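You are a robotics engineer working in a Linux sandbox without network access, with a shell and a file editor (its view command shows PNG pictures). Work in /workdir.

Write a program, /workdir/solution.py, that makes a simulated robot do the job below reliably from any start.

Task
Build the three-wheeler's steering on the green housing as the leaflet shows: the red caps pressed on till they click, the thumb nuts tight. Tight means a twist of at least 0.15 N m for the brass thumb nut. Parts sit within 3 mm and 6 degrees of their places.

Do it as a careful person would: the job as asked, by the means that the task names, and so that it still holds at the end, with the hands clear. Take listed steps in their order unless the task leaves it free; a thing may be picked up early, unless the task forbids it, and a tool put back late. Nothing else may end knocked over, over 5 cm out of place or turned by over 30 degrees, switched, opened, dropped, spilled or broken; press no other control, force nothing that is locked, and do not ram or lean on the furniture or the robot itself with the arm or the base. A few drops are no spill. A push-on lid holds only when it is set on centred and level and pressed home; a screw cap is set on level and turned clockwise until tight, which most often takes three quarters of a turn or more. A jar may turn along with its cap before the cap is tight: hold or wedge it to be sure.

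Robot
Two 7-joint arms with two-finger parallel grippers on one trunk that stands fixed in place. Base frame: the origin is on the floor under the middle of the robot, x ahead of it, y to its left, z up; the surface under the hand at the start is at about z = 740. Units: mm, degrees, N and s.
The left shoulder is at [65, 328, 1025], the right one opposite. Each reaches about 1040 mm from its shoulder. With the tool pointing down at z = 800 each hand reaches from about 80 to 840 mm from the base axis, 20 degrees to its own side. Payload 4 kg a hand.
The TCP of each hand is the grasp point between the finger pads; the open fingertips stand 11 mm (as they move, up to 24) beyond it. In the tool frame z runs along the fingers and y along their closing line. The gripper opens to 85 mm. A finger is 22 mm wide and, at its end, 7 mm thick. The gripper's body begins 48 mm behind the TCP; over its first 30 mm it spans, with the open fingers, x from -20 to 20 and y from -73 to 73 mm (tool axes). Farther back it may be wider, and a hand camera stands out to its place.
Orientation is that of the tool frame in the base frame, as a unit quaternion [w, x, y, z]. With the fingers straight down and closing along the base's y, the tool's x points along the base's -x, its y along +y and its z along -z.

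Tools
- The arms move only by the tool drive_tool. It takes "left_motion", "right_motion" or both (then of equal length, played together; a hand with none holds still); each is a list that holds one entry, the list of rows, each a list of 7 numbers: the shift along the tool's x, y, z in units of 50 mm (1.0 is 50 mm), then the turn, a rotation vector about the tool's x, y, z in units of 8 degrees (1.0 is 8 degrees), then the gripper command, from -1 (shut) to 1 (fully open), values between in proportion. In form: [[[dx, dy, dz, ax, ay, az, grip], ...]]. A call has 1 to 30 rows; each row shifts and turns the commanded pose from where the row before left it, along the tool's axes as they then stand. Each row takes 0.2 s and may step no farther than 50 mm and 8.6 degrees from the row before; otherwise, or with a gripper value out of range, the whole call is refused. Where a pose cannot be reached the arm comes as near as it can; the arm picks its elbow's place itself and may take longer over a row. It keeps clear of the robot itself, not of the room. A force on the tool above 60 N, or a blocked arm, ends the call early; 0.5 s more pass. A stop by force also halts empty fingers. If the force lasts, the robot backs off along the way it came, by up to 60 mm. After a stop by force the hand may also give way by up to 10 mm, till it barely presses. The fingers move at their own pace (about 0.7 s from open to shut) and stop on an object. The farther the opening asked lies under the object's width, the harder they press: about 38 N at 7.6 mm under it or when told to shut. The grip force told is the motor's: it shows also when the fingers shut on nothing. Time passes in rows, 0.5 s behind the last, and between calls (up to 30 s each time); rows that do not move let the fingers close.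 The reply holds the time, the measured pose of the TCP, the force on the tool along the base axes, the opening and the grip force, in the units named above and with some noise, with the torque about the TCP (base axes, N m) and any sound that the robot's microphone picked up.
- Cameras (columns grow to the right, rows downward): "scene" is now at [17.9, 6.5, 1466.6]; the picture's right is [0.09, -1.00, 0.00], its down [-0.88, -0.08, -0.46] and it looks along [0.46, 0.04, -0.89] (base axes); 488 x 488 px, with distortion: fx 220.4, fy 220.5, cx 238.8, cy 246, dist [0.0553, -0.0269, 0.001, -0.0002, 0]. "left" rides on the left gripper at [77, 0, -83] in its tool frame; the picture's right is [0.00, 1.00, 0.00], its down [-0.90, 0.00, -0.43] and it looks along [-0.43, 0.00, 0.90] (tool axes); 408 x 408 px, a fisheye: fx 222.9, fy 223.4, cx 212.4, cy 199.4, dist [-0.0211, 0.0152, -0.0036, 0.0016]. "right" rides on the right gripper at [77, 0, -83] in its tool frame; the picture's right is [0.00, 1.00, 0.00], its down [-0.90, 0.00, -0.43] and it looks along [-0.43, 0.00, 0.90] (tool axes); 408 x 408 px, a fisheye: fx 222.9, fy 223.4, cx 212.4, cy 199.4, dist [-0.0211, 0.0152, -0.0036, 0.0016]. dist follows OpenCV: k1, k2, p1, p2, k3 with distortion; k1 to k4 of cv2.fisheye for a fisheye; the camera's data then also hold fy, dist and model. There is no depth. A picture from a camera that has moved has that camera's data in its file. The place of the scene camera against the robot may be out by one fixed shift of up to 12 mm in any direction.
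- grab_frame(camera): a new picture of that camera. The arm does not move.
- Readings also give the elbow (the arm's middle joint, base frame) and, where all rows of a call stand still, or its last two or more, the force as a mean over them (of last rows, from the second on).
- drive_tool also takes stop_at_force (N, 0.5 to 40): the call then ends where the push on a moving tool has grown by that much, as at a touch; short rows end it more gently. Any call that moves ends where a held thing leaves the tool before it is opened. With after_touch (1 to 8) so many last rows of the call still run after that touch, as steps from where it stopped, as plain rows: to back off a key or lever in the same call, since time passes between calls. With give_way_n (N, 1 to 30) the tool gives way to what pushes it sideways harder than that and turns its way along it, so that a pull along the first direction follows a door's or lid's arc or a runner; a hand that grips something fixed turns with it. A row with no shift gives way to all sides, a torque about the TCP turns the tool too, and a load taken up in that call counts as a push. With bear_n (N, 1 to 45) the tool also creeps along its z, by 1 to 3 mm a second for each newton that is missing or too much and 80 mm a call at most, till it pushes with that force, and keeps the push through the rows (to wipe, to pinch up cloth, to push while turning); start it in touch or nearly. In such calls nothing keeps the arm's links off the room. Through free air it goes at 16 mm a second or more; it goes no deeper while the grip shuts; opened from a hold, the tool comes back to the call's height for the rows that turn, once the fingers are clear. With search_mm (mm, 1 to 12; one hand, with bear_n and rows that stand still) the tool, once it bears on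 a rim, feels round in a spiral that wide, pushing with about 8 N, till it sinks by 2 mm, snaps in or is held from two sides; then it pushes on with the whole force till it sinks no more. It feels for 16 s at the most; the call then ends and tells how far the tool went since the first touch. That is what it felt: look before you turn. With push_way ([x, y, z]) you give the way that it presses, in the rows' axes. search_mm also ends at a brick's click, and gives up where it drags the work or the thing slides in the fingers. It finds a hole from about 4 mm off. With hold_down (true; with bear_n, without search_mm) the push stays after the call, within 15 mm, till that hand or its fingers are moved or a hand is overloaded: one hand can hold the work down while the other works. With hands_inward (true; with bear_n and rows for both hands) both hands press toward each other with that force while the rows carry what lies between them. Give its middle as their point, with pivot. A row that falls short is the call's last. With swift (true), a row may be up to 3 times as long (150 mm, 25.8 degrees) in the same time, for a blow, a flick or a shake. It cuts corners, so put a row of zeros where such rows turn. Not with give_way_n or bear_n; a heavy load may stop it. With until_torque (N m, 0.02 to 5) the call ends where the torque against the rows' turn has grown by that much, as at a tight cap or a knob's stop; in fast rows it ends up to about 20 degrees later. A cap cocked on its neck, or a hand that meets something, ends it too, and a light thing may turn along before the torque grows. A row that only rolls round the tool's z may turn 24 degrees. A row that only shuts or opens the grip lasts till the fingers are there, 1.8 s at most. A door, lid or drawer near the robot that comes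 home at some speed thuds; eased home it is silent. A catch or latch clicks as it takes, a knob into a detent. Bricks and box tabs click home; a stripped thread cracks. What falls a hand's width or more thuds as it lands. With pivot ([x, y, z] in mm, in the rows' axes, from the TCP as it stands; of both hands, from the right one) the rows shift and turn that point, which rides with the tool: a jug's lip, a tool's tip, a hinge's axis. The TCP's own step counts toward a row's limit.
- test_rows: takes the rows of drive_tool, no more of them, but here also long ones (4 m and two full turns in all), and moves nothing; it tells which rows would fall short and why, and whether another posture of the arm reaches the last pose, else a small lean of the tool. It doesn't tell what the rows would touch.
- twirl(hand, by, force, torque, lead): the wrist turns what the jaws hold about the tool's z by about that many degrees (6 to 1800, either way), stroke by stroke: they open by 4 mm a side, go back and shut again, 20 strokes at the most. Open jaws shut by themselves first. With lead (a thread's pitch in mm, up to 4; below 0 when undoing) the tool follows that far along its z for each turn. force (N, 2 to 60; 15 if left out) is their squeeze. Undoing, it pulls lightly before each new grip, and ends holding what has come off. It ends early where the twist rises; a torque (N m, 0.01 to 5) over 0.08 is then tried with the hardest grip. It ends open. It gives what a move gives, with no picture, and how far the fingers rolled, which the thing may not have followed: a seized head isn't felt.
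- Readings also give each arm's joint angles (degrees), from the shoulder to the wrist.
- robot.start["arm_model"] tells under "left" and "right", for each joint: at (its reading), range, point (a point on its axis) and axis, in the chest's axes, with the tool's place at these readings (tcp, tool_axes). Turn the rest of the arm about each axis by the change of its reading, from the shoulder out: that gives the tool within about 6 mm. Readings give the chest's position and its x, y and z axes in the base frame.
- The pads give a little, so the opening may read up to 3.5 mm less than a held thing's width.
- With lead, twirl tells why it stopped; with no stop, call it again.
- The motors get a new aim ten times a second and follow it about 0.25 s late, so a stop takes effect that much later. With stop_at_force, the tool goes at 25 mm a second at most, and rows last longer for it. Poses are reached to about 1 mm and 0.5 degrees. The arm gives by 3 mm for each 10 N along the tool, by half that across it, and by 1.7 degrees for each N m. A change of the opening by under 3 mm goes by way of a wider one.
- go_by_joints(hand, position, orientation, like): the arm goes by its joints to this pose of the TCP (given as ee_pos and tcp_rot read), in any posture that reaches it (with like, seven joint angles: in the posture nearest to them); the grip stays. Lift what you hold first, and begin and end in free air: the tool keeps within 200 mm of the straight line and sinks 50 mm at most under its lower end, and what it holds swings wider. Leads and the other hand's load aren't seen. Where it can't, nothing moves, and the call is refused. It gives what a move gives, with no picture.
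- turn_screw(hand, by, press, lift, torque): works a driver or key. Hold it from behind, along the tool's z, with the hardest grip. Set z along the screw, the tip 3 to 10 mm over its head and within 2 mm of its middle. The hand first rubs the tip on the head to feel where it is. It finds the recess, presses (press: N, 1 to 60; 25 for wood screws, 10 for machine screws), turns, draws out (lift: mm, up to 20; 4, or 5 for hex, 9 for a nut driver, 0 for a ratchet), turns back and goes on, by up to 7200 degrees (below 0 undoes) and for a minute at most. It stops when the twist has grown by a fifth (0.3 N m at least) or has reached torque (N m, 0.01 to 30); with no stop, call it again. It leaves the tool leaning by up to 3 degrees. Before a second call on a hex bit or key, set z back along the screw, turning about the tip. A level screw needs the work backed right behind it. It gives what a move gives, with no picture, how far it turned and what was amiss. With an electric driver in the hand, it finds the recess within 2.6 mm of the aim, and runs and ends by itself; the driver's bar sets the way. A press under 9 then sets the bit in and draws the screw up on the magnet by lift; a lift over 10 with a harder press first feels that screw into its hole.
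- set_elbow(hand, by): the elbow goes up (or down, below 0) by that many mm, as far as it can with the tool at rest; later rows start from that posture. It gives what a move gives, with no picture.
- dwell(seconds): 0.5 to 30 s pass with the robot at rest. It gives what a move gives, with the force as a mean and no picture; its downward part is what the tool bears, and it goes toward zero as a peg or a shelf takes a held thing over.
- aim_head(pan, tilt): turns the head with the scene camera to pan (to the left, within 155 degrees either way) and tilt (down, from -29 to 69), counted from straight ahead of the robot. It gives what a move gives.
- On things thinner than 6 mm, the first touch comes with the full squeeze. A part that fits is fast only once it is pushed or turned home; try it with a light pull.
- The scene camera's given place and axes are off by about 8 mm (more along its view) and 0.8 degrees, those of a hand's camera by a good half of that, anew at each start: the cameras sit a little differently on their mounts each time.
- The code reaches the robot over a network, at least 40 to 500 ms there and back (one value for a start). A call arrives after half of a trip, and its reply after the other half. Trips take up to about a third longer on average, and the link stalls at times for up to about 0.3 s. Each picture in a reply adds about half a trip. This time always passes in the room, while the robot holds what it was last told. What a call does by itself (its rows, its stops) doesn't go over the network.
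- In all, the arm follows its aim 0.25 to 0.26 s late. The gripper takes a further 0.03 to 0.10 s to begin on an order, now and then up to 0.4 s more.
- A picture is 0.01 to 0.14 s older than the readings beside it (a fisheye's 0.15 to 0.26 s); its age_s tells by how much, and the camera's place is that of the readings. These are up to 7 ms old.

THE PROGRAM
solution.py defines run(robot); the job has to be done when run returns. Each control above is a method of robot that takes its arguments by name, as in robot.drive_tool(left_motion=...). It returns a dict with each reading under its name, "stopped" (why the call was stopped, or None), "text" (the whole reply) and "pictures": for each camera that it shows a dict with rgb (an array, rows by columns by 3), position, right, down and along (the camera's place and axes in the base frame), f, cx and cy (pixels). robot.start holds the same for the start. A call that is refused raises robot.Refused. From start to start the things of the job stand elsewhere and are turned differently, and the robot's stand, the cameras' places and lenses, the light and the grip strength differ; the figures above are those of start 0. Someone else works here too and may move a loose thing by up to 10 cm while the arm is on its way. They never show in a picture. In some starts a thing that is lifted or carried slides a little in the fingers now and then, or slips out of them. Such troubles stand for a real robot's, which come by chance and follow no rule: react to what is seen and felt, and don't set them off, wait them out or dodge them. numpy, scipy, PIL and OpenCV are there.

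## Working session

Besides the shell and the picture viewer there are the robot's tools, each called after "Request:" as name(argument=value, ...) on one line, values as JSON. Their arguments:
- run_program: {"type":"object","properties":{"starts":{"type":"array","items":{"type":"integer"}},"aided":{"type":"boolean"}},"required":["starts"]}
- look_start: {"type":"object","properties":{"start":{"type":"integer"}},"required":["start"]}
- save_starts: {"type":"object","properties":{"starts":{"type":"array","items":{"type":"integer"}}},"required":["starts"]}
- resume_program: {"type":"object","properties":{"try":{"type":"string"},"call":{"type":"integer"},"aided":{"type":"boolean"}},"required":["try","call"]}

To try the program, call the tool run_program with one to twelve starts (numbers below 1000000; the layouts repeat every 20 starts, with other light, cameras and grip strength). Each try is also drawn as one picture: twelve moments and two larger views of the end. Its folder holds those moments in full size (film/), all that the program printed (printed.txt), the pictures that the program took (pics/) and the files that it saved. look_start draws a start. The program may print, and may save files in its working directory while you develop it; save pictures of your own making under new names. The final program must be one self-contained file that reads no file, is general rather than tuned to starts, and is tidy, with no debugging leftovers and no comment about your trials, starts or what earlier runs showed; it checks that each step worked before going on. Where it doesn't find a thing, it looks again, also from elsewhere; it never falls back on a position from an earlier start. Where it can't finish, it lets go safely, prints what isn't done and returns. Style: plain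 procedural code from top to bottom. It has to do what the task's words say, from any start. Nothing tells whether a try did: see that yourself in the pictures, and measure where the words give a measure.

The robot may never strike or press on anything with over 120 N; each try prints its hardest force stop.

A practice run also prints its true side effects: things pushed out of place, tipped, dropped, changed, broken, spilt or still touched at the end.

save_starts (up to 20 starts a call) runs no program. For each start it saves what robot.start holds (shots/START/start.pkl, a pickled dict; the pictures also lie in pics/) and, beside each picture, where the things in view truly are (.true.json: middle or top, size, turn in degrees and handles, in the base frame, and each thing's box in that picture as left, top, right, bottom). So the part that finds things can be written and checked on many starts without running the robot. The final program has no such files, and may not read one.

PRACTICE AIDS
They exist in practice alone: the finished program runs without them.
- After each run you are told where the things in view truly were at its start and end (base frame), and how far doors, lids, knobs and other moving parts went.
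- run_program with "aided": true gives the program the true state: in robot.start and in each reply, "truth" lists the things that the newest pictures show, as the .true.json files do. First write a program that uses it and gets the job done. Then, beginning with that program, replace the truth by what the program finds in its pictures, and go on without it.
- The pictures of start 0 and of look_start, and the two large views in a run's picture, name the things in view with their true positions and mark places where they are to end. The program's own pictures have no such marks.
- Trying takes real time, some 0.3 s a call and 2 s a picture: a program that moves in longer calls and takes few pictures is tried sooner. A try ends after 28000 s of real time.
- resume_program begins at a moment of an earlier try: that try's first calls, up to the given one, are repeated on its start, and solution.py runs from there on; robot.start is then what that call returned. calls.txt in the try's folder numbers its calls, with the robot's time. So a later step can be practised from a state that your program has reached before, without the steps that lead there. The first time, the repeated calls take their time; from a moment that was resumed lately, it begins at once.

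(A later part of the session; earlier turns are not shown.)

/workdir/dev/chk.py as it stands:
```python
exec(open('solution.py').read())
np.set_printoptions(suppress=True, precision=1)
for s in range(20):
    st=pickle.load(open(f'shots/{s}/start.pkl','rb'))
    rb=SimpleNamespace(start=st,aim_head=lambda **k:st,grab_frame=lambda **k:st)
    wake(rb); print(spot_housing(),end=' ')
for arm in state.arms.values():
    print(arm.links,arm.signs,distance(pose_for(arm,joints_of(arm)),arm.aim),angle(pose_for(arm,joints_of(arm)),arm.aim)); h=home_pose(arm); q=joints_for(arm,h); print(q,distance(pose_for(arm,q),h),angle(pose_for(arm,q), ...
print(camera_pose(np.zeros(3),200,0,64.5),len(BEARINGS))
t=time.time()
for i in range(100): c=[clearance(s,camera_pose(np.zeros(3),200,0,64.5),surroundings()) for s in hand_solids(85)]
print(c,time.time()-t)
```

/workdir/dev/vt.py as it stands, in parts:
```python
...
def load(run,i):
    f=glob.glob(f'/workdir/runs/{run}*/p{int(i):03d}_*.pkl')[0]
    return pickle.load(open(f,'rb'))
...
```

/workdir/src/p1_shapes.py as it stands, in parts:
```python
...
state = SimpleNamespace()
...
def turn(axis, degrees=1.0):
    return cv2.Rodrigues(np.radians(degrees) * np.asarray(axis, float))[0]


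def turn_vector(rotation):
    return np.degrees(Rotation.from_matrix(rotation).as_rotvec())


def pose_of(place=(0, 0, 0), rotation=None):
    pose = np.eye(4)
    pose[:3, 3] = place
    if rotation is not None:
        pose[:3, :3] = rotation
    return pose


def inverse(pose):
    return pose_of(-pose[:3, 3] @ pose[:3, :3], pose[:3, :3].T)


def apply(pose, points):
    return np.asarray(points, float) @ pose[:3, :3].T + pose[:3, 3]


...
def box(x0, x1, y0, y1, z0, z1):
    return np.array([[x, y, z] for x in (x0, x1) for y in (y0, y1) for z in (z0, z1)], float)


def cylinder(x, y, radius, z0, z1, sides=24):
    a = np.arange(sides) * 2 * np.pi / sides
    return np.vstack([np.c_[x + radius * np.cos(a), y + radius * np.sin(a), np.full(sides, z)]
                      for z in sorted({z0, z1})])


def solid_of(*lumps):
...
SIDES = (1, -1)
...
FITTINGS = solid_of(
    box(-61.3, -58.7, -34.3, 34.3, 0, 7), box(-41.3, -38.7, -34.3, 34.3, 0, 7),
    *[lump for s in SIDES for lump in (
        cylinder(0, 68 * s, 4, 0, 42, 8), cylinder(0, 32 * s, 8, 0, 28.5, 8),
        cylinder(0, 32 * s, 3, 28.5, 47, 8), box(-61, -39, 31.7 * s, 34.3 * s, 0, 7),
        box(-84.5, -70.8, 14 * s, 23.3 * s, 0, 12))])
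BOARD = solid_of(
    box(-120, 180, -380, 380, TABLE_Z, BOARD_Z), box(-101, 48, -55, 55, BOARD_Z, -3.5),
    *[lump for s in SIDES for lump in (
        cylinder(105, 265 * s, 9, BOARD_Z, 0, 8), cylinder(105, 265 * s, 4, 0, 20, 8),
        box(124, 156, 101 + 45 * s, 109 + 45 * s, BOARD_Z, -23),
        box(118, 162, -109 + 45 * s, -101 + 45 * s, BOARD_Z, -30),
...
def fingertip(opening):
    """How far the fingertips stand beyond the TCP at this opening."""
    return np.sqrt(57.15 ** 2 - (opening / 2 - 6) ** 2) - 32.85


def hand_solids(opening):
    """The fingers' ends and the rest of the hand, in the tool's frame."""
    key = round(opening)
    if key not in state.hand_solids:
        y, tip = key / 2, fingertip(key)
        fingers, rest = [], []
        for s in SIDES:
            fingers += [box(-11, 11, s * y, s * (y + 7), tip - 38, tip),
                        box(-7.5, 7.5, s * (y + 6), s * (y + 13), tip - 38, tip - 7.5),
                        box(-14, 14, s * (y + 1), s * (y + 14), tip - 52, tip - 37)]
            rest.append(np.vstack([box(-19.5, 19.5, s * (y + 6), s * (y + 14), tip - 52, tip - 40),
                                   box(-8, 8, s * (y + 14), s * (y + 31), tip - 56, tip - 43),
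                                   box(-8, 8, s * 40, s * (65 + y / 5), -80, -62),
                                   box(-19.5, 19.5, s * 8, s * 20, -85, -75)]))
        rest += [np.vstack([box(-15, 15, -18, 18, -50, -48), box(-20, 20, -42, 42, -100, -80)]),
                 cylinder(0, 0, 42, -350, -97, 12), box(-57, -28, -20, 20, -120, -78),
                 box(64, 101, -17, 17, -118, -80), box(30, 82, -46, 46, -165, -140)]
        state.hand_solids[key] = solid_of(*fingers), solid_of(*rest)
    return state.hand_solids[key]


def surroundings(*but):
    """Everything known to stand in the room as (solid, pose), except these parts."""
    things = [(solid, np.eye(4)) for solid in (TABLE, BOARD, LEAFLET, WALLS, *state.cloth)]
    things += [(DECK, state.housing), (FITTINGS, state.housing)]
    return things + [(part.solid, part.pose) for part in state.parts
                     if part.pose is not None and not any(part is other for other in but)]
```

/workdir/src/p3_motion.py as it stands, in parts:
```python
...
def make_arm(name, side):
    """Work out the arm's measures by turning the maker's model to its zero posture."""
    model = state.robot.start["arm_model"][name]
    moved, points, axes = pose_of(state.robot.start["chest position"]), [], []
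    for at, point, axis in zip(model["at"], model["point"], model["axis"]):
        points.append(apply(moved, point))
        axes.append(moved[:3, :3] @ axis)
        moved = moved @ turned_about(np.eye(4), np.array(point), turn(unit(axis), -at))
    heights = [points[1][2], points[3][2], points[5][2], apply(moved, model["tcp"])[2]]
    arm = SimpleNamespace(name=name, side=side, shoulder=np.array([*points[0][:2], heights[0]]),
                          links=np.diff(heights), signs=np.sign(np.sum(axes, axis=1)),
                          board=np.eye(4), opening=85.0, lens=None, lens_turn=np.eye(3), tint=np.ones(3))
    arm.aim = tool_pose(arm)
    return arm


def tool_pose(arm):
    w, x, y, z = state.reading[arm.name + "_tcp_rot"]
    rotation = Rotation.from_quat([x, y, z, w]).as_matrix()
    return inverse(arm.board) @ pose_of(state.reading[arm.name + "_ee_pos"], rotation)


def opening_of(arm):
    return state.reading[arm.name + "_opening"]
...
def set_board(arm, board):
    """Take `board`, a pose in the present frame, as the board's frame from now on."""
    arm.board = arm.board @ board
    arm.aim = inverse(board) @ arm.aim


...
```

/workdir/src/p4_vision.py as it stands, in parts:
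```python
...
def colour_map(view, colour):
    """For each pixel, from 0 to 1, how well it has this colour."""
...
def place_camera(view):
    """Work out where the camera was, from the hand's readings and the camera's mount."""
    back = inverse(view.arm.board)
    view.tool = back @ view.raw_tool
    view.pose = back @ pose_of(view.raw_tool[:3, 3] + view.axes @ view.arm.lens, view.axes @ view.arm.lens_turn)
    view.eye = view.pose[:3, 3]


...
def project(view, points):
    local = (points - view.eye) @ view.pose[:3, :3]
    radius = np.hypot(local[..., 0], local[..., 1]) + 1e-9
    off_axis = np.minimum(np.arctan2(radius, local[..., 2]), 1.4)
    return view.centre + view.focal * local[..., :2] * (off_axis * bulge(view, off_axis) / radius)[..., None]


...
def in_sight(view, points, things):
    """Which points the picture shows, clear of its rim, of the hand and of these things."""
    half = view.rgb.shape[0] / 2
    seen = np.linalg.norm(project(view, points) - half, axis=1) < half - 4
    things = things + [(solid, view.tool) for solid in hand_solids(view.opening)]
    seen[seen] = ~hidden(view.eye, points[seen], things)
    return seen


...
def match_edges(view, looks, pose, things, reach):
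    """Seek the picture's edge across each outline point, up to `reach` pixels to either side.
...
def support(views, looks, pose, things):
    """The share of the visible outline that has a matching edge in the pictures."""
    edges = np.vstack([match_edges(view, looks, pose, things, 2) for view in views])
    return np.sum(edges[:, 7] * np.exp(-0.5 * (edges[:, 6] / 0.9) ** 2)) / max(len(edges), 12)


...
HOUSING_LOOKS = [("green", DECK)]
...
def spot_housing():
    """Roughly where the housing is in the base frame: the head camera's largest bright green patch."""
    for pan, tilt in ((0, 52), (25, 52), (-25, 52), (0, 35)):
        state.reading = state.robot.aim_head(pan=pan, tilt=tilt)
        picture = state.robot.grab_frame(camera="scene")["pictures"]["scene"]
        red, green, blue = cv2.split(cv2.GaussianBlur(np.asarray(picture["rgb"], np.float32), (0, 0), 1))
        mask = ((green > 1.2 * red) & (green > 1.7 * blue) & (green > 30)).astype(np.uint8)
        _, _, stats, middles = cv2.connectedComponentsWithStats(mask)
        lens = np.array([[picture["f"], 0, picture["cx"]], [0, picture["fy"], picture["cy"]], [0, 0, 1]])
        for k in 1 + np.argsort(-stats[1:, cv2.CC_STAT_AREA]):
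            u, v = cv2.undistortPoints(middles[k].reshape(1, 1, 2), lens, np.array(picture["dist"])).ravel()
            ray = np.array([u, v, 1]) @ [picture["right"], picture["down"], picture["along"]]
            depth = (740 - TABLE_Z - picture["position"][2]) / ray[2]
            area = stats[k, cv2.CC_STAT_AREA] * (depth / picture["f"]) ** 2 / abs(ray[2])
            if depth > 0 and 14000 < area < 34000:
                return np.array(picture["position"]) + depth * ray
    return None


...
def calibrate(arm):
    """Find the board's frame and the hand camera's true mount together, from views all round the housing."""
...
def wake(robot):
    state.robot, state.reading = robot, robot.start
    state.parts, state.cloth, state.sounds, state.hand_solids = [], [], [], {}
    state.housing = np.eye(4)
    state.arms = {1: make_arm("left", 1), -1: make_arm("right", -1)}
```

```bash
cd /workdir && python3 - <<'E'
s=open('src/p3_motion.py').read()
s=s.replace("    return inverse(arm.board) @ pose\n\n\ndef strain","    return inverse(arm.board) @ pose @ pose_of(rotation=turn(Z, 180))\n\n\ndef strain")
open('src/p3_motion.py','w').write(s)
E
cat src/p1_shapes.py src/p3_motion.py src/p4_vision.py dev/collect.py > solution.py && python3 dev/chk.py; cat dev/t5.py; cat tab.py; cat mont.py; python3 -c "
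import json;print(json.load(open('shots/0/pics/000_scene.true.json'))[:3])" ; ls shots/0 shots/0/pics
```

```text
[599.2 128.5 792. ] [682.5  35.8 792. ] [610.7  32.8 792. ] [556.6  87.  792. ] [564.4  82.8 792. ] [549.5  37.3 792. ] [558.   88.4 792. ] [566.4  17.1 792. ] [562.  103.5 792. ] [559.3 -41.3 792. ] [552.3  28.1 792. ] [556.9  39.5 792. ] [559.4  -9.5 792. ] [597.2  79.8 792. ] [558.8   0.1 792. ] [554.  37. 792.] [564.7  35.6 792. ] [624.1  83.1 792. ] [547.6 -10.4 792. ] [541.9  46.8 792. ] [420.7 314.4 309.5] [-1.  1.  1.  1.  1.  1.  1.] 8.597377309059118 0.02102193918556955
[  2.   -0.4   0.  116.1  -0.   64.3 -48. ] 1.3888884180767736e-12 1.7075472925031877e-06
[420.7 314.3 309.5] [ 1.  1. -1.  1. -1.  1. -1.] 9.063342093572473 0.04759201171185454
[ -2.   -0.4   0.  116.1   0.   64.3  48. ] 1.1773588071951042e-12 1.2074182697257333e-06
[[-1.   0.   0.  -9. ]
 [ 0.   1.   0.   0. ]
 [-0.   0.  -1.  97.6]
 [ 0.   0.   0.   1. ]] 50
[np.float64(36.24244870642285), np.float64(60.20486833297081)] 0.03480982780456543
CMD = {}
def tip(o): return 24.3 - 57.15 + np.sqrt(57.15 ** 2 - (o / 2 - 6) ** 2)
def extra(r):
    return ' | '.join(l for l in r['text'].split('\n') if not l.startswith(('left_', 'right_', 'chest', 'head', 'time', 'left joints', 'right joints')))
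def say(tag, hand):
    r = S['r']; print(f"{tag} t{r['time']} p{r[hand+'_ee_pos']} F{r.get(hand+'_mean force', r[hand+'_ft_force'])} o{r[hand+'_opening']} f{r[hand+'_finger_force']}", extra(r)[:330])
def J(hand, p, R):
    assert jgo(hand, p, R); CMD[hand] = (np.array(p, float), R)
def M(hand, p, R=None, step=45, **kw):
    p0, R0 = CMD[hand]; p = np.array(p, float); R = R0 if R is None else R
    r = drive(hand, rows_to(p0, R0, p, R, S['grip'][hand], step), **kw)
    if r['stopped']:
        d = unit(p - p0); p = p0 + d * (d @ (pose(hand)[0] - p0))
    CMD[hand] = (p, R); return r
def fine(hand, p):
    M(hand, p, step=10)
    for i in range(4):
        e = p - pose(hand)[0]
        if np.linalg.norm(e[:2]) < .35 and abs(e[2]) < .7: break
        M(hand, CMD[hand][0] + .7 * e)
    print('fine', i, np.round(pose(hand)[0] - p, 1), np.round(CMD[hand][0] - p, 1))
def G(hand, o, n=1):
    S['grip'][hand] = o / 42.5 - 1
    drive(hand, [[0, 0, 0, 0, 0, 0, S['grip'][hand]]] * n)
def still(hand, n, **kw):
    drive(hand, [[0, 0, 0, 0, 0, 0, S['grip'][hand]]] * n, **kw); CMD[hand] = (pose(hand)[0], CMD[hand][1])
def do(name, hand, p, R, g, Rg, w, q, Q, entry, off=(0, 0, 0), squeeze=8, press=0, lift=900):
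    print('=====', name)
    p = np.array(p, float); a = p + R @ g; A = R @ Rg
    if name == 'knuckle':
        c = p + R @ [0, 48, 12]; ax = R[:, 1]; up = unit([0, 0, 1] - ax * ax[2]); bot = c - 38 * up; ah = unit(ax * [1, 1, 0])
        def at(gam):
            T = Rot.from_rotvec(np.cross(up, ax) * np.radians(gam)).as_matrix()
            return bot + ah * 12 * np.radians(gam) + T @ (p - bot), T @ R
        end = 45; path = []
        p1, R1 = at(end); A = R1 @ Rg; d = 22
        for gam in np.linspace(0, end, 12):
            pp, RR = at(gam); m = np.radians(end - gam); far, near = 12 + 3, (12 + d * np.sin(m)) / np.cos(m) + 3
            path.append((pp + RR @ [0, 48, 50] + R1[:, 1] * (near - far) / 2 + A[:, 2] * (d - tip(far + near)), far + near))
        J(hand, [*path[0][0][:2], lift], A); G(hand, path[0][1] + 6); M(hand, path[0][0] - A[:, 2] * 45); fine(hand, path[0][0]); snap(hand, name + '_open')
        rows = [[*(A.T @ (b[0] - a[0]) / 50), 0, 0, 0, b[1] / 42.5 - 1] for a, b in zip(path, path[1:])]
        drive(hand, [[float(x) for x in r] for r in rows]); S['grip'][hand] = rows[-1][-1]; CMD[hand] = (CMD[hand][0] + path[-1][0] - path[0][0], A); say('stood', hand); snap(hand, name + '_stood')
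        p, R = p1, R1; a = path[-1][0]
    else:
        J(hand, [a[0], a[1], lift], A); G(hand, w + 12)
        M(hand, a - A[:, 2] * 45); fine(hand, a); snap(hand, name + '_open')
    G(hand, max(0, w - squeeze), 2); say('shut', hand)
    a1 = pose(hand)[0]; a1 = a1 + A[:, 1] * (A[:, 1] @ (a - a1)); g = R.T @ (a1 - p)
    M(hand, CMD[hand][0] + [0, 0, 25], step=8); M(hand, [a[0], a[1], lift]); say('lifted', hand); snap(hand, name + '_held')
    b = np.array(q) + Q @ g + off; B = Q @ Rg
    J(hand, [b[0], b[1], lift], B)
    M(hand, b + [0, 0, entry + 15]); fine(hand, b + [0, 0, entry + 2]); snap(hand, name + '_over')
    r = M(hand, CMD[hand][0] - [0, 0, entry + 4], step=1.5, stop_at_force=4); say('down', hand); print('  off', np.round(pose(hand)[0] - b, 1))
    if pose(hand)[0][2] - b[2] > 1.5 and not name.startswith('nut'):
        still(hand, 3, bear_n=press or 10, search_mm=3); say('search', hand); print('  off', np.round(pose(hand)[0] - b, 1))
    if name.startswith('nut'):
        still(hand, 3, bear_n=6); say('bear', hand); print('  off', np.round(pose(hand)[0] - b, 1))
        for i in range(5):
            S['r'] = S['robot'].twirl(hand=hand, by=1080, force=20, torque=0.25, lead=1.0); say('twirl', hand); print('  off', np.round(pose(hand)[0] - b, 1))
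            if S['r']['stopped']: break
        CMD[hand] = pose(hand)
    snap(hand, name + '_in')
    G(hand, w + 7); M(hand, CMD[hand][0] + [0, 0, 50], step=15); 
    r = S['robot'].grab_frame(camera=hand)
    t = min([t for t in r['truth'] if name[:3] in t['name']], key=lambda t: np.linalg.norm(np.array(t['centre']) - q))
    print('TRUTH', t['centre'], t['yaw'], t['tilt'], t['foot_top_z']); snap(hand, name + '_done')
    M(hand, [*CMD[hand][0][:2], 920])
def run(robot):
    init(robot)
    H = np.array([586, 86.1, 792]); I = np.eye(3); v = lambda *a: np.array(a, float)
    park = {'left': ([400, 400, 1000], rz(-90) @ DOWN), 'right': ([400, -350, 1000], rz(90) @ DOWN)}
    print('arm_model' in robot.start)
    K = Rot.from_rotvec([0.4093, 0.5718, 1.8181]).as_matrix()
    do('knuckle', 'left', [648, 428.4, 757.9], K, v(0, 48, 12 + 40), rz(180) @ DOWN, 24, H + [0, 68, 4], I, 38, lift=915)
    do('rod', 'left', H + [140, 105, 769 - 792], rz(-90), v(0, 0, 24.3 + 7), DOWN, 9, H + [-50, 0, 18], rz(-90), 15, lift=880)
    do('cap', 'left', H + [-70, 255, -32], rz(-90), v(0, 0, 24.3 + 2), DOWN, 15, H + [-50, 68, 23.5], rz(-90), 10, press=25)
    J('left', *park['left'])
    do('cap', 'right', H + [-70, -255, -32], rz(90), v(0, 0, 24.3 + 2), DOWN, 15, H + [-50, -68, 23.5], rz(90), 10, press=15)
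    do('plate', 'right', H + [140, -105, -30], rz(90), v(-8, 0, 27), ry(-20) @ DOWN, 32, H + [0, 0, 28.5], rz(90), 19, lift=890)
    do('nut', 'right', H + [-70, -315, -32], rz(90), v(0, 0, 24 + 4), DOWN, 25, H + [0, -32, 36.5], rz(90), 11)
    J('right', *park['right'])
    do('nut', 'left', H + [-70, 315, -32], rz(-90), v(0, 0, 24 + 4), DOWN, 25, H + [0, 32, 36.5], rz(-90), 11)
    J('left', *park['left'])
import json,pickle
for s in range(20):
    seen={}
    for c in ['scene','right','left']:
        d=json.load(open(f'shots/{s}/pics/000_{c}.true.json'))
        for k,v in d.items():
            if isinstance(v,list):
                for t in v: seen[(t['name'],tuple(t.get('centre',t.get('top'))))]=t
    H=[t for k,t in seen.items() if 'housing' in k[0]][0]
    hx,hy,_=H['centre']
    print('START',s,'housing',H['centre'],H['yaw'])
    out=[]
    for k in sorted(seen):
        t=seen[k]
        if 'housing' in k[0]: continue
        c=k[1]
        if s>1 and any(w in k[0] for w in ['nut','cap','bush']): 
            out.append(f"{k[0].split()[-1][0]}{c[0]-hx:.0f},{c[1]-hy:.0f}"); continue
        out.append(f"{k[0].split()[-1]}({c[0]-hx:.0f},{c[1]-hy:.0f},{c[2]:.0f} y{t['yaw']:.0f} t{t['tilt']})")
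    print('   ',' '.join(out))
import sys,pickle,numpy as np,cv2,glob
# usage: mont.py cols scale rot files...
cols=int(sys.argv[1]); sc=float(sys.argv[2]); rot=int(sys.argv[3]); ims=[]
for f in sys.argv[4:]:
    im=pickle.load(open(f,'rb'))['pic']['rgb'][...,::-1] if f.endswith('pkl') else cv2.imread(f)
    if rot: im=im[::-1,::-1]
    im=cv2.resize(np.ascontiguousarray(im),None,fx=sc,fy=sc,interpolation=cv2.INTER_CUBIC)
    cv2.putText(im,f.split('/')[-1][:-4],(4,14),0,0.45,(0,255,255),1)
    ims.append(im)
h=max(i.shape[0] for i in ims); w=max(i.shape[1] for i in ims)
ims=[cv2.copyMakeBorder(i,0,h-i.shape[0],0,w-i.shape[1],0) for i in ims]
while len(ims)%cols: ims.append(ims[0]*0)
cv2.imwrite('pics/m.png',np.vstack([np.hstack(ims[i:i+cols]) for i in range(0,len(ims),cols)]))
shots/0:
pics
start.pkl

shots/0/pics:
000_left.json
000_left.png
000_left.true.json
000_right.json
000_right.png
000_right.true.json
000_scene.json
000_scene.png
000_scene.true.jsonTraceback (most recent call last):
  File "<string>", line 2, in <module>
    import json;print(json.load(open('shots/0/pics/000_scene.true.json'))[:3])
                      ~~~~~~~~~~~~~~~~~~~~~~~~~~~~~~~~~~~~~~~~~~~~~~~~~~~^^^^
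KeyError: slice(None, 3, None)
```

```bash
cd /workdir && python3 -c "
import json;d=json.load(open('shots/0/pics/000_scene.true.json'));print({k:(v[:3] if isinstance(v,list) else v) for k,v in d.items()})"
```

```text
{'time_s': 0.0, 'things': [{'name': 'white nylon bush', 'centre': [566.0, 331.0, 762.0], 'size': [21.0, 20.0, 4.0], 'yaw': -90.0, 'tilt': 0, 'foot_top_z': [760.0, 764.0]}, {'name': 'pink wheel knuckle', 'centre': [792.0, 595.0, 770.0], 'size': [71.0, 107.0, 99.0], 'yaw': -103.0, 'tilt': 145, 'foot_top_z': [709.0, 831.0], 'box': [112, 147, 138, 168]}, {'name': 'yellow return block', 'centre': [847.0, 374.0, 748.0], 'size': [26.0, 16.0, 16.0], 'yaw': -150.0, 'tilt': 0, 'foot_top_z': [740.0, 756.0]}]}
```

Request:
run_program(starts=[0,2], aided=true)

```text
start 0: the program crashed; ended at 146 s after 66 calls; force stops 0; side effects: none; picture: runs/010_start0/film.png
truly, at the start (base frame, mm): white nylon bush middle [566.0, 331.0, 762.0], turned -90.0 degrees; pink wheel knuckle middle [792.0, 595.0, 770.0], turned -103.0 degrees; yellow return block middle [847.0, 374.0, 748.0], turned -150.0 degrees; white nylon bush middle [566.0, -59.0, 762.0], turned -90.0 degrees; pink wheel knuckle middle [496.0, -316.0, 772.0], turned 120.0 degrees; yellow return block middle [709.0, 6.0, 760.0], turned 58.0 degrees; silver track rod middle [683.0, 276.0, 769.0], turned -13.0 degrees; blue clamp plate middle [776.0, 31.0, 766.0], turned -90.0 degrees; orange reflector middle [725.0, 72.0, 766.0], turned -179.0 degrees; red push-on cap middle [566.0, 391.0, 766.0], turned 90.0 degrees; brass thumb nut middle [566.0, 451.0, 766.0], turned 90.0 degrees; red push-on cap middle [566.0, -119.0, 766.0], turned 90.0 degrees; brass thumb nut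 middle [566.0, -179.0, 766.0], turned 90.0 degrees; green steering housing middle [637.0, 136.0, 811.0], turned -90.0 degrees
truly, at the end (base frame, mm): white nylon bush middle [566.0, 331.0, 762.0], turned -90.0 degrees; pink wheel knuckle middle [792.0, 595.0, 770.0], turned -103.0 degrees; yellow return block middle [847.0, 374.0, 748.0], turned -150.0 degrees; white nylon bush middle [566.0, -59.0, 762.0], turned -90.0 degrees; pink wheel knuckle middle [496.0, -316.0, 772.0], turned 120.0 degrees; yellow return block middle [709.0, 6.0, 760.0], turned 58.0 degrees; silver track rod middle [683.0, 276.0, 769.0], turned -13.0 degrees; blue clamp plate middle [776.0, 31.0, 766.0], turned -90.0 degrees; orange reflector middle [725.0, 72.0, 766.0], turned -179.0 degrees; red push-on cap middle [566.0, 391.0, 766.0], turned 90.0 degrees; brass thumb nut middle [566.0, 451.0, 766.0], turned 90.0 degrees; red push-on cap middle [566.0, -119.0, 766.0], turned 90.0 degrees; brass thumb nut middle [566.0, -179.0, 766.0], turned 90.0 degrees; teal t-shirt middle [776.0, -388.0, 775.0], its own corners (two of the hem, then the upper outer ends) [[781.0, -307.0, 742.0], [799.0, -383.0, 741.0], [678.0, -404.0, 741.0], [849.0, -327.0, 743.0]], the middle of its top edge [724.0, -480.0, 742.0], 17% lying open; red towel middle [475.0, -609.0, 759.0], its own corners [[379.0, -660.0, 758.0], [404.0, -528.0, 743.0], [414.0, -531.0, 758.0], [499.0, -680.0, 781.0]], 29% lying open; yellow cloth middle [688.0, -612.0, 753.0], its own corners [[739.0, -664.0, 745.0], [782.0, -559.0, 741.0], [612.0, -519.0, 741.0], [596.0, -715.0, 741.0]], 40% lying open
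Traceback (most recent call last):
  File "solution.py", line 692, in run
    if c[1] * arm.side > 0 and ('knuckle' in name or t['tilt'] > 5 or 'rod' in name):
                                                     ~^^^^^^^^
KeyError: 'tilt'

start 2: the program ran to its end; ended at 166 s after 71 calls; force stops 0; side effects: none; picture: runs/010_start2/film.png
truly, at the start (base frame, mm): white nylon bush middle [566.0, 231.0, 762.0], turned -90.0 degrees; pink wheel knuckle middle [796.0, 519.0, 769.0], turned -2.0 degrees; yellow return block middle [524.0, 124.0, 760.0], turned -66.0 degrees; white nylon bush middle [566.0, -159.0, 762.0], turned -90.0 degrees; pink wheel knuckle middle [693.0, -305.0, 782.0], turned -7.0 degrees; yellow return block middle [628.0, -281.0, 760.0], turned -90.0 degrees; silver track rod middle [621.0, 457.0, 750.0], turned -18.0 degrees; blue clamp plate middle [776.0, -69.0, 766.0], turned -90.0 degrees; orange reflector middle [470.0, -15.0, 754.0], turned -177.0 degrees; red push-on cap middle [566.0, 291.0, 766.0], turned 90.0 degrees; brass thumb nut middle [566.0, 351.0, 766.0], turned 90.0 degrees; red push-on cap middle [566.0, -219.0, 766.0], turned 90.0 degrees; brass thumb nut middle [566.0, -279.0, 766.0], turned 90.0 degrees; green steering housing middle [637.0, 36.0, 811.0], turned -90.0 degrees; steering board middle [666.0, 36.0, 776.0], turned -90.0 degrees
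truly, at the end (base frame, mm): white nylon bush middle [566.0, 231.0, 762.0], turned -90.0 degrees; pink wheel knuckle middle [796.0, 519.0, 769.0], turned -2.0 degrees; yellow return block middle [524.0, 124.0, 760.0], turned -66.0 degrees; white nylon bush middle [566.0, -159.0, 762.0], turned -90.0 degrees; pink wheel knuckle middle [693.0, -305.0, 782.0], turned -7.0 degrees; yellow return block middle [628.0, -281.0, 760.0], turned -90.0 degrees; silver track rod middle [621.0, 457.0, 750.0], turned -18.0 degrees; blue clamp plate middle [776.0, -69.0, 766.0], turned -90.0 degrees; orange reflector middle [470.0, -15.0, 754.0], turned -177.0 degrees; red push-on cap middle [566.0, 291.0, 766.0], turned 90.0 degrees; brass thumb nut middle [566.0, 351.0, 766.0], turned 90.0 degrees; brass thumb nut middle [566.0, -279.0, 766.0], turned 90.0 degrees; teal t-shirt middle [776.0, -488.0, 775.0], its own corners (two of the hem, then the upper outer ends) [[781.0, -407.0, 742.0], [799.0, -483.0, 741.0], [678.0, -504.0, 741.0], [849.0, -427.0, 743.0]], the middle of its top edge [724.0, -580.0, 742.0], 17% lying open; green steering housing middle [637.0, 36.0, 811.0], turned -90.0 degrees; steering board middle [666.0, 36.0, 776.0], turned -90.0 degrees; yellow cloth middle [688.0, -712.0, 753.0], its own corners [[739.0, -764.0, 745.0], [782.0, -659.0, 741.0], [612.0, -619.0, 741.0], [596.0, -815.0, 741.0]], 40% lying open
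```

```bash
cd /workdir && ls runs
```

```text
002_start1
003_start0
004_start6
005_start6
006_start6
007_start6
008_start6
009_start6
010_start0
010_start2
```

```bash
cd /workdir && ls -la --time-style=full-iso runs/010_start0 runs/010_start2 && cat runs/010_start2/log.txt
```

```text
runs/010_start0:
total 1052
drwxr-xr-x  4 agent agent    4096 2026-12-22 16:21:09.100328568 +0000 .
drwxr-xr-x 12 agent agent    4096 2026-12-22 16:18:58.400322320 +0000 ..
-rw-r--r--  1 agent agent    1407 1970-01-01 00:00:00.000000000 +0000 calls.txt
drwxr-xr-x  2 agent agent    4096 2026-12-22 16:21:09.084328568 +0000 film
-rw-r--r--  1 agent agent 1012297 1970-01-01 00:00:00.000000000 +0000 film.png
drwxr-xr-x  2 agent agent    4096 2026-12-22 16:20:57.978806116 +0000 pics
-rw-r--r--  1 agent agent     457 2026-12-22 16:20:57.988328037 +0000 printed.txt
-rw-r--r--  1 agent agent   33467 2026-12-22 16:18:58.258357009 +0000 solution.py

runs/010_start2:
total 9392
drwxr-xr-x  4 agent agent    4096 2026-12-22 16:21:32.028329664 +0000 .
drwxr-xr-x 12 agent agent    4096 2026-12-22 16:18:58.400322320 +0000 ..
-rw-r--r--  1 agent agent    1523 1970-01-01 00:00:00.000000000 +0000 calls.txt
-rw-r--r--  1 agent agent 8508183 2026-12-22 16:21:20.320329105 +0000 data.pkl
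drwxr-xr-x  2 agent agent    4096 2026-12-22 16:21:32.004329663 +0000 film
-rw-r--r--  1 agent agent 1041298 1970-01-01 00:00:00.000000000 +0000 film.png
-rw-r--r--  1 agent agent    2976 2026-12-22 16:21:20.325102715 +0000 log.txt
drwxr-xr-x  2 agent agent    4096 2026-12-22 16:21:20.310065902 +0000 pics
-rw-r--r--  1 agent agent       0 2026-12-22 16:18:58.712419306 +0000 printed.txt
-rw-r--r--  1 agent agent   33467 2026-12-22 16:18:58.406985851 +0000 solution.py
True
True
[611.81  31.39 792.  ]
travel left [  0.    -8.12 136.02] True t26.9 dq[-0.  1.  2. -1. -1.  0.  1.] err 2.6 cpu 0.0
travel left [-0.   49.8  95.22] True t29.6 dq[  9.   2. -17.  -1.  15.  -2. -10.] err 0.4 cpu 0.0
travel left [  6.11   6.11 107.11] True t32.9 dq[  6.   1. -14.  -1.  11.   1.  -6.] err 0.8 cpu 0.0
travel left [-46.58   8.21 107.  ] True t36.7 dq[ 6.  1. -8. -1.  7.  3. -6.] err 2.0 cpu 0.0
travel left [ -5.68  15.61 125.5 ] True t49.5 dq[ 0. -0.  0. -0. -0.  0.  0.] err 2.2 cpu 0.0
0 [628.14  33.   792.  ] [  0.   0. -45.] [   0.18  -33.87 -107.41] [0. 0. 0.]
travel left [ -9.38 200.   167.08] True t52.4 dq[-1.  0.  2. -0. -1.  1.  1.] err 2.9 cpu 0.0
travel left [-36.68 399.45 158.07] True t55.2 dq[-1. -0.  3.  1. -4. -0.  2.] err 4.2 cpu 0.0
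travel left [-160.23  417.26  172.32] True t57.6 dq[ -2.  -0.  10.   0. -10.   1.   3.] err 3.0 cpu 0.0
travel left [-98.35 170.   166.55] True t60.6 dq[ -6.  -0.  14.   1. -10.   1.   6.] err 2.9 cpu 0.0
travel left [-230.95  445.88   83.02] True t65.4 dq[-10.   2.  29.   1. -29.   2.  13.] err 1.0 cpu 0.0
travel left [-253.48  462.35   80.6 ] False t76.3 dq[-3. -4. -0. -9.  1. 11. -4.] err 110.5 cpu 0.0
travel left [-210.83  423.53   76.2 ] True t80.7 dq[-2.  0.  7. -0. -7. -0.  3.] err 1.3 cpu 0.0
travel left [-299.31  310.01   45.2 ] True t85.9 dq[-11.   2.  26.   1. -22.   3.  12.] err 1.8 cpu 0.0
travel left [-334.41  294.77   41.63] True t90.5 dq[ 3.  0. -4. -0.  4. -1. -3.] err 1.4 cpu 0.0
travel left [-299.31  279.52   45.2 ] True t94.6 dq[ 1.  0. -1. -0.  0. -0. -0.] err 2.0 cpu 0.0
travel left [-420.83   13.34  208.  ] True t100.8 dq[-30.  -1.  30.   1.   0.  -0.  -0.] err 1.7 cpu 0.0
travel right [ -2.1    7.84 136.02] True t104.7 dq[  3.  -1. -14.   3.  13.  -2.  -4.] err 3.1 cpu 0.0
travel right [ -0.   -49.8   95.22] True t107.8 dq[ 0. -0. -0. -0.  1.  0. -0.] err 3.5 cpu 0.0
travel right [  6.11  -6.11 107.11] True t111.0 dq[ 1. -0. -3.  0.  3. -0. -2.] err 2.7 cpu 0.0
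travel right [-46.58  -8.21 107.  ] True t114.8 dq[  5.  -0.  -8.   0.  11.  -3. -10.] err 3.3 cpu 0.0
travel right [ -5.68 -15.61 125.5 ] True t126.6 dq[-1. -0.  2.  0. -2. -0.  1.] err 2.5 cpu 0.0
0 [634.53  23.04 792.  ] [  0.   0. -45.] [   0.62  -33.95 -108.05] [0. 0. 0.]
travel right [  -9.38 -200.    167.08] True t138.2 dq[ 1.  0. -1. -0.  1.  0. -1.] err 1.0 cpu 0.0
travel right [  -9.38 -420.    167.08] True t141.1 dq[ 1. -0. -2. -0. -0. -0. -1.] err 3.3 cpu 0.0
travel right [ -98.35 -420.    166.55] True t143.7 dq[ 7. -0. -7.  0. -0.  0. -0.] err 2.0 cpu 0.0
travel right [ -98.35 -170.    166.55] True t146.7 dq[ 3.  0. -6. -0.  3.  0. -3.] err 1.6 cpu 0.0
travel right [ 279.15 -257.41   73.97] True t153.2 dq[  8.   1. -14.   0.  10.   6.  -7.] err 3.3 cpu 0.0
travel right [ 227.13 -190.61  128.48] True t159.8 dq[ 12.   1. -20.   0.  17.  -5. -12.] err 1.0 cpu 0.0
travel right [ 255.87 -238.51  126.78] True t165.8 dq[-22.   4.  33.  -1. -45.  -6.  39.] err 1.4 cpu 0.0
```

```bash
cd /workdir && ls runs/010_start2/pics | head -30; cat runs/010_start2/pics/003_left.json; python3 mont.py 4 0.8 0 $(ls runs/010_start2/pics/*left.png | head -8)
```

```text
000_left.json
000_left.png
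000_right.json
000_right.png
000_scene.json
000_scene.png
006_scene.json
006_scene.png
007_scene.json
007_scene.png
009_left.json
009_left.png
012_left.json
012_left.png
014_left.json
014_left.png
017_left.json
017_left.png
024_left.json
024_left.png
026_left.json
026_left.png
029_left.json
029_left.png
031_left.json
031_left.png
034_left.json
034_left.png
036_left.json
036_left.pngcat: runs/010_start2/pics/003_left.json: No such file or directory
```

View /workdir/pics/m.png

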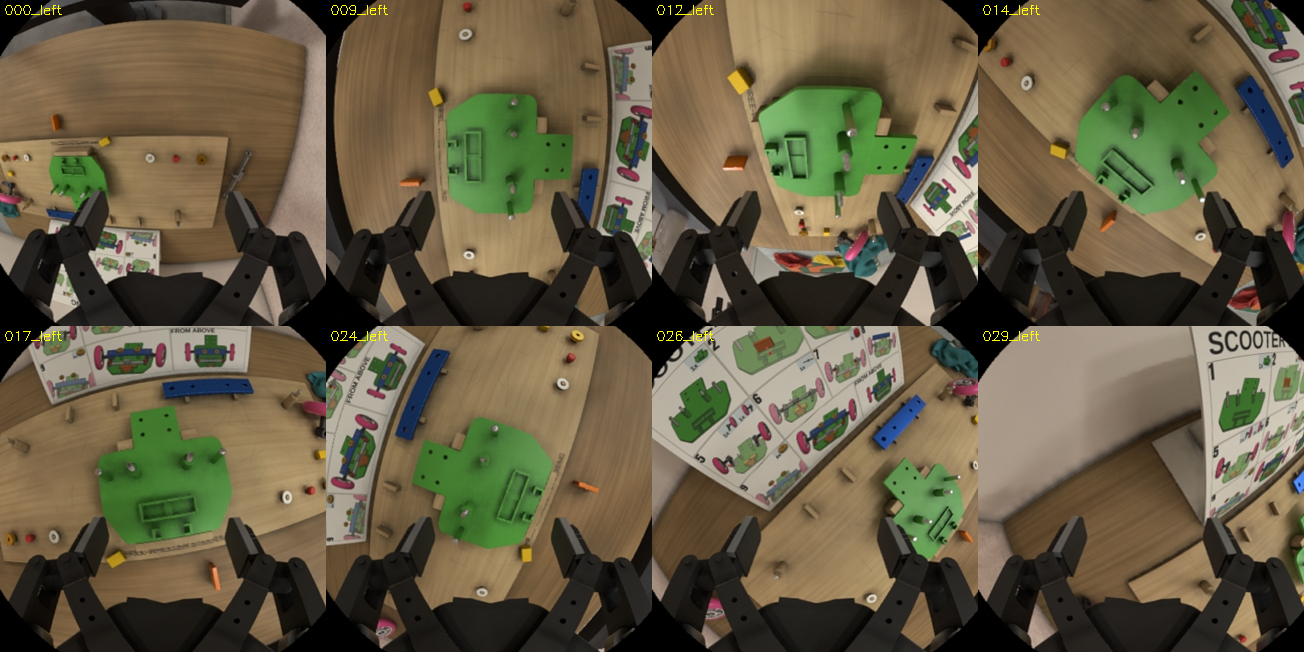

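```bash
cd /workdir && cat runs/010_start2/pics/009_left.json; cat > dev/h.py <<'E'
import pickle, json, glob, sys, time, os
for _f in sorted(glob.glob('/workdir/src/p*.py')): exec(compile(open(_f).read(), _f, 'exec'))
np.set_printoptions(suppress=True, precision=2, linewidth=170)
def boot(s):
    st = pickle.load(open(f'/workdir/shots/{s%20}/start.pkl', 'rb'))
    wake(SimpleNamespace(start=st, aim_head=lambda **k: st, grab_frame=lambda **k: st))
def pngview(f):
    p = json.load(open(f[:-4] + '.json')); arm = state.arms[1 if 'left' in f else -1]
    axes = Rotation.from_matrix(np.array([p[k] for k in ("right", "down", "along")]).T).as_matrix()
    R = axes @ Rotation.from_matrix(np.array([[0, 1, 0], [-.903, 0, -.43], [-.43, 0, .903]])).as_matrix()
    raw = pose_of(np.array(p['position']) - R @ [77, 0, -83], R)
    v = SimpleNamespace(arm=arm, rgb=cv2.imread(f)[..., ::-1].astype(np.float32), maps={}, axes=axes, raw_tool=raw, opening=85,
        focal=np.array([p['f'], p['fy']]), centre=np.array([p['cx'], p['cy']]), dist=np.array(p['dist']))
    if arm.lens is None: arm.lens = (np.array(p["position"]) - raw[:3, 3]) @ axes
    place_camera(v); return v
def draw(view, items, things=[], sc=2, crop=None, text=''):
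    im = cv2.resize(np.ascontiguousarray(view.rgb[..., ::-1]).astype(np.uint8), None, fx=sc, fy=sc, interpolation=cv2.INTER_CUBIC)
    for looks, pose in items:
        e = match_edges(view, looks, pose, things, 2)
        for p, ok, d in zip(project(view, e[:, :3]), e[:, 7], e[:, 6]):
            cv2.circle(im, tuple(np.round((p + .5) * sc - .5).astype(int).tolist()), 1 if sc > 2 else 0, (255, 255, 0) if ok and abs(d) < 1 else (255, 0, 255), -1)
    if crop:
        looks, pose = items[0]; c = (project(view, apply(pose, looks[0][1].middles[0])) + .5) * sc
        im = cv2.getRectSubPix(im, (int(crop * sc), int(crop * sc)), (float(c[0]), float(c[1])))
    cv2.putText(im, text, (3, 12), 0, .4, (255, 255, 255), 1)
    return im
def sheet(ims, cols, f='/workdir/pics/m.png'):
    h = max(i.shape[0] for i in ims); w = max(i.shape[1] for i in ims)
    ims = [cv2.copyMakeBorder(i, 0, h - i.shape[0], 0, w - i.shape[1], 0) for i in ims]
    while len(ims) % cols: ims.append(ims[0] * 0)
    cv2.imwrite(f, np.vstack([np.hstack(ims[i:i + cols]) for i in range(0, len(ims), cols)]))
E
cat > dev/c1.py <<'E'
exec(open('dev/h.py').read())
boot(2); arm=state.arms[1]; set_board(arm,pose_of([611.8,31.4,792]))
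vs=[pngview(f) for f in sorted(glob.glob('runs/010_start2/pics/*left.png'))[1:6]]
it=iter(vs); look=lambda *a:next(it)
H=pose_of([635.5-611.8,36-31.4,0])
sheet([draw(v,[(HOUSING_LOOKS,H)],crop=220) for v in vs]+[cv2.cvtColor((colour_map(vs[0],'green')*255).astype(np.uint8),cv2.COLOR_GRAY2BGR)],3)
e=match_edges(vs[0],HOUSING_LOOKS,H,[],6); print(e[::12])
E
python3 dev/c1.py
```

```text
{"position": [614.0, 76.6, 1025.5], "right": [1.0, 0.0017, -0.0002], "down": [0.0017, -0.9817, 0.1904], "along": [0.0002, -0.1904, -0.9817], "f": 222.9, "cx": 212.4, "cy": 199.4, "fy": 223.4, "dist": [-0.0211, 0.0152, -0.0036, 0.0016], "model": "fisheye", "age_s": 0.206}[]
```

View /workdir/pics/m.png

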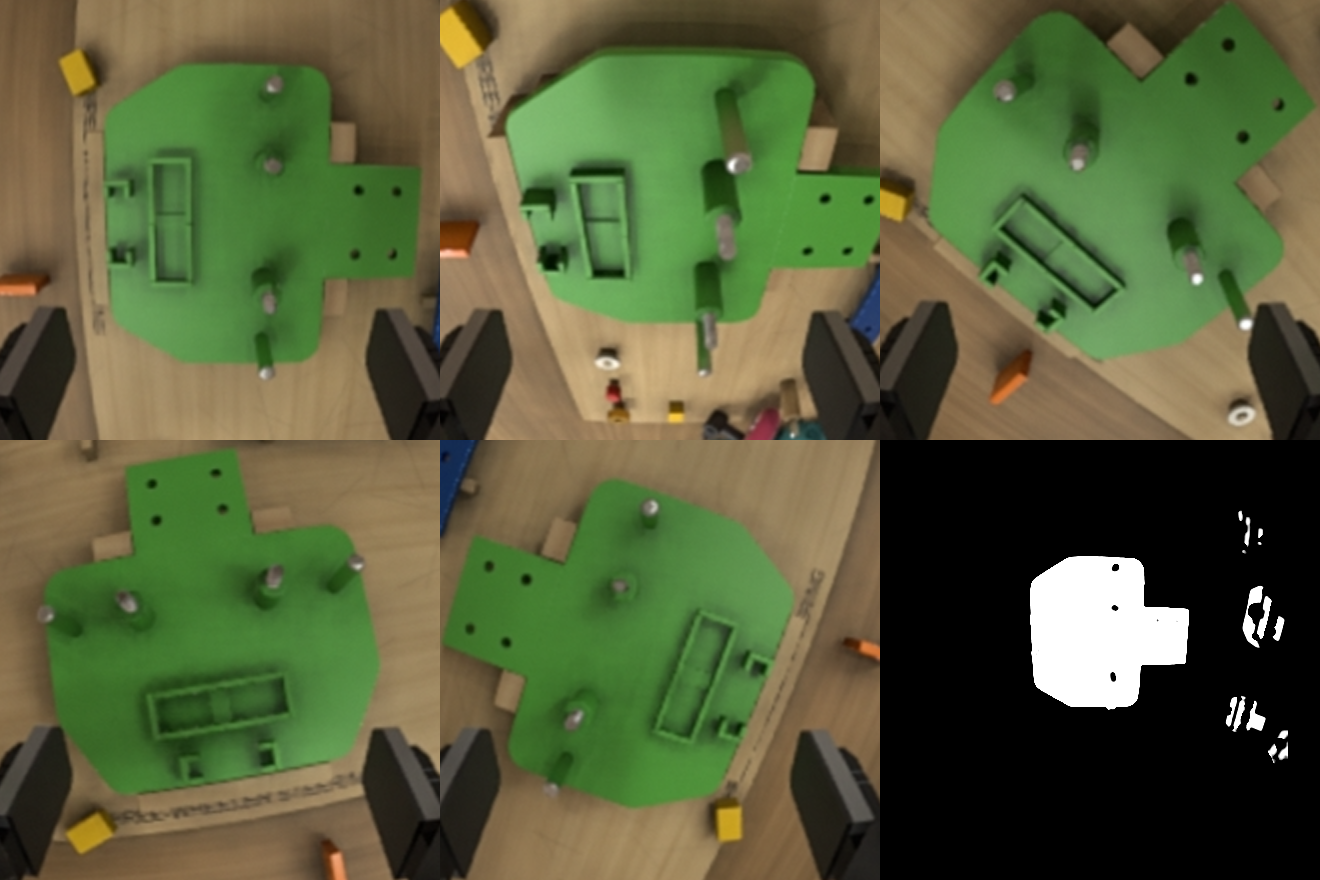

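```bash
cd /workdir && python3 - <<'E'
s=open('src/p1_shapes.py').read()
old=s[s.index('def hand_solids'):s.index('def surroundings')]
new='''def hand_solids(opening):
    """The fingers' ends, their links and the back of the hand, in the tool's frame."""
    key = round(opening)
    if key not in state.hand_solids:
        y, tip = key / 2, fingertip(key)
        fingers = []
        links = [np.vstack([box(-15, 15, -18, 18, -50, -48), box(-20, 20, -42, 42, -100, -80)])]
        for s in SIDES:
            fingers += [box(-11, 11, s * y, s * (y + 7), tip - 38, tip),
                        box(-7.5, 7.5, s * (y + 6), s * (y + 13), tip - 38, tip - 7.5),
                        box(-14, 14, s * (y + 1), s * (y + 14), tip - 52, tip - 37)]
            links.append(np.vstack([box(-19.5, 19.5, s * (y + 6), s * (y + 14), tip - 52, tip - 40),
                                    box(-8, 8, s * (y + 14), s * (y + 31), tip - 56, tip - 43),
                                    box(-8, 8, s * 40, s * (65 + y / 5), -80, -62),
                                    box(-19.5, 19.5, s * 8, s * 20, -85, -75)]))
        back = [cylinder(0, 0, 42, -350, -97, 12), box(-57, -28, -20, 20, -120, -78),
                box(64, 101, -17, 17, -118, -80), box(30, 82, -46, 46, -165, -140)]
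        state.hand_solids[key] = solid_of(*fingers), solid_of(*links), solid_of(*back)
    return state.hand_solids[key]


'''
open('src/p1_shapes.py','w').write(s.replace(old,new))
s=open('src/p4_vision.py').read()
s=s.replace("hand_solids(view.opening)]","hand_solids(view.opening)[:2]]")
s=s.replace('return np.array(picture["position"]) + depth * ray','return np.array(picture["position"]) + depth * ray + 22 * X')
open('src/p4_vision.py','w').write(s)
E
cat >> dev/c1.py <<'E'
t=time.time(); r=calibrate(arm); print(len(r),time.time()-t,arm.board,arm.lens,turn_vector(arm.lens_turn),support(vs,HOUSING_LOOKS,np.eye(4),[(FITTINGS, np.eye(4)), (BOARD, np.eye(4))]))
sheet([draw(v,[(HOUSING_LOOKS,np.eye(4))],[(FITTINGS, np.eye(4)), (BOARD, np.eye(4))],crop=220) for v in vs],3)
E
python3 dev/c1.py
```

```text
[[ 58.03 -67.57  -0.3    0.8   -0.11   0.24  -2.5    1.  ]
 [ 16.58 -80.    -0.3    0.    -0.74   0.4    0.04   1.  ]
 [-29.62 -74.97  -0.3   -0.38  -0.64   0.38   1.12   1.  ]
 [-64.   -45.98  -0.3   -0.83   0.     0.23   1.03   1.  ]
 [-64.    -1.1   -0.3   -0.86   0.     0.24   1.74   1.  ]
 [-64.    43.78  -0.3   -0.88  -0.     0.25   1.34   1.  ]
 [-42.81  76.29  -0.3   -0.46   0.77   0.19  -0.2    1.  ]
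 [ -4.    89.2   -0.3   -0.     0.92   0.17  -1.54   1.  ]
 [ 38.11  89.2   -0.3    0.     0.91   0.17  -1.66   1.  ]
 [ 58.3   59.92  -0.3    0.91   0.     0.22  -2.02   1.  ]
 [ 58.3  -53.9   -0.3    0.84   0.     0.2   -2.03   1.  ]
 [113.2    4.05  -0.3    0.76   0.     0.36  -2.18   1.  ]
 [ 98.5  -27.3   -0.3    0.    -0.83   0.26   0.8    1.  ]
 [ 66.26  36.5   -7.3   -0.     0.9   -0.03  -0.06   1.  ]
 [112.06  36.5   -7.3   -0.     0.86  -0.03  -1.39   1.  ]]
5 0.22011232376098633 [[  1.    -0.     0.   636.21]
 [  0.     1.     0.    36.16]
 [  0.     0.     1.   791.02]
 [  0.     0.     0.     1.  ]] [   1.78  -34.02 -109.2 ] [ 0.19  0.25 -0.36] 0.9241290040552546
```

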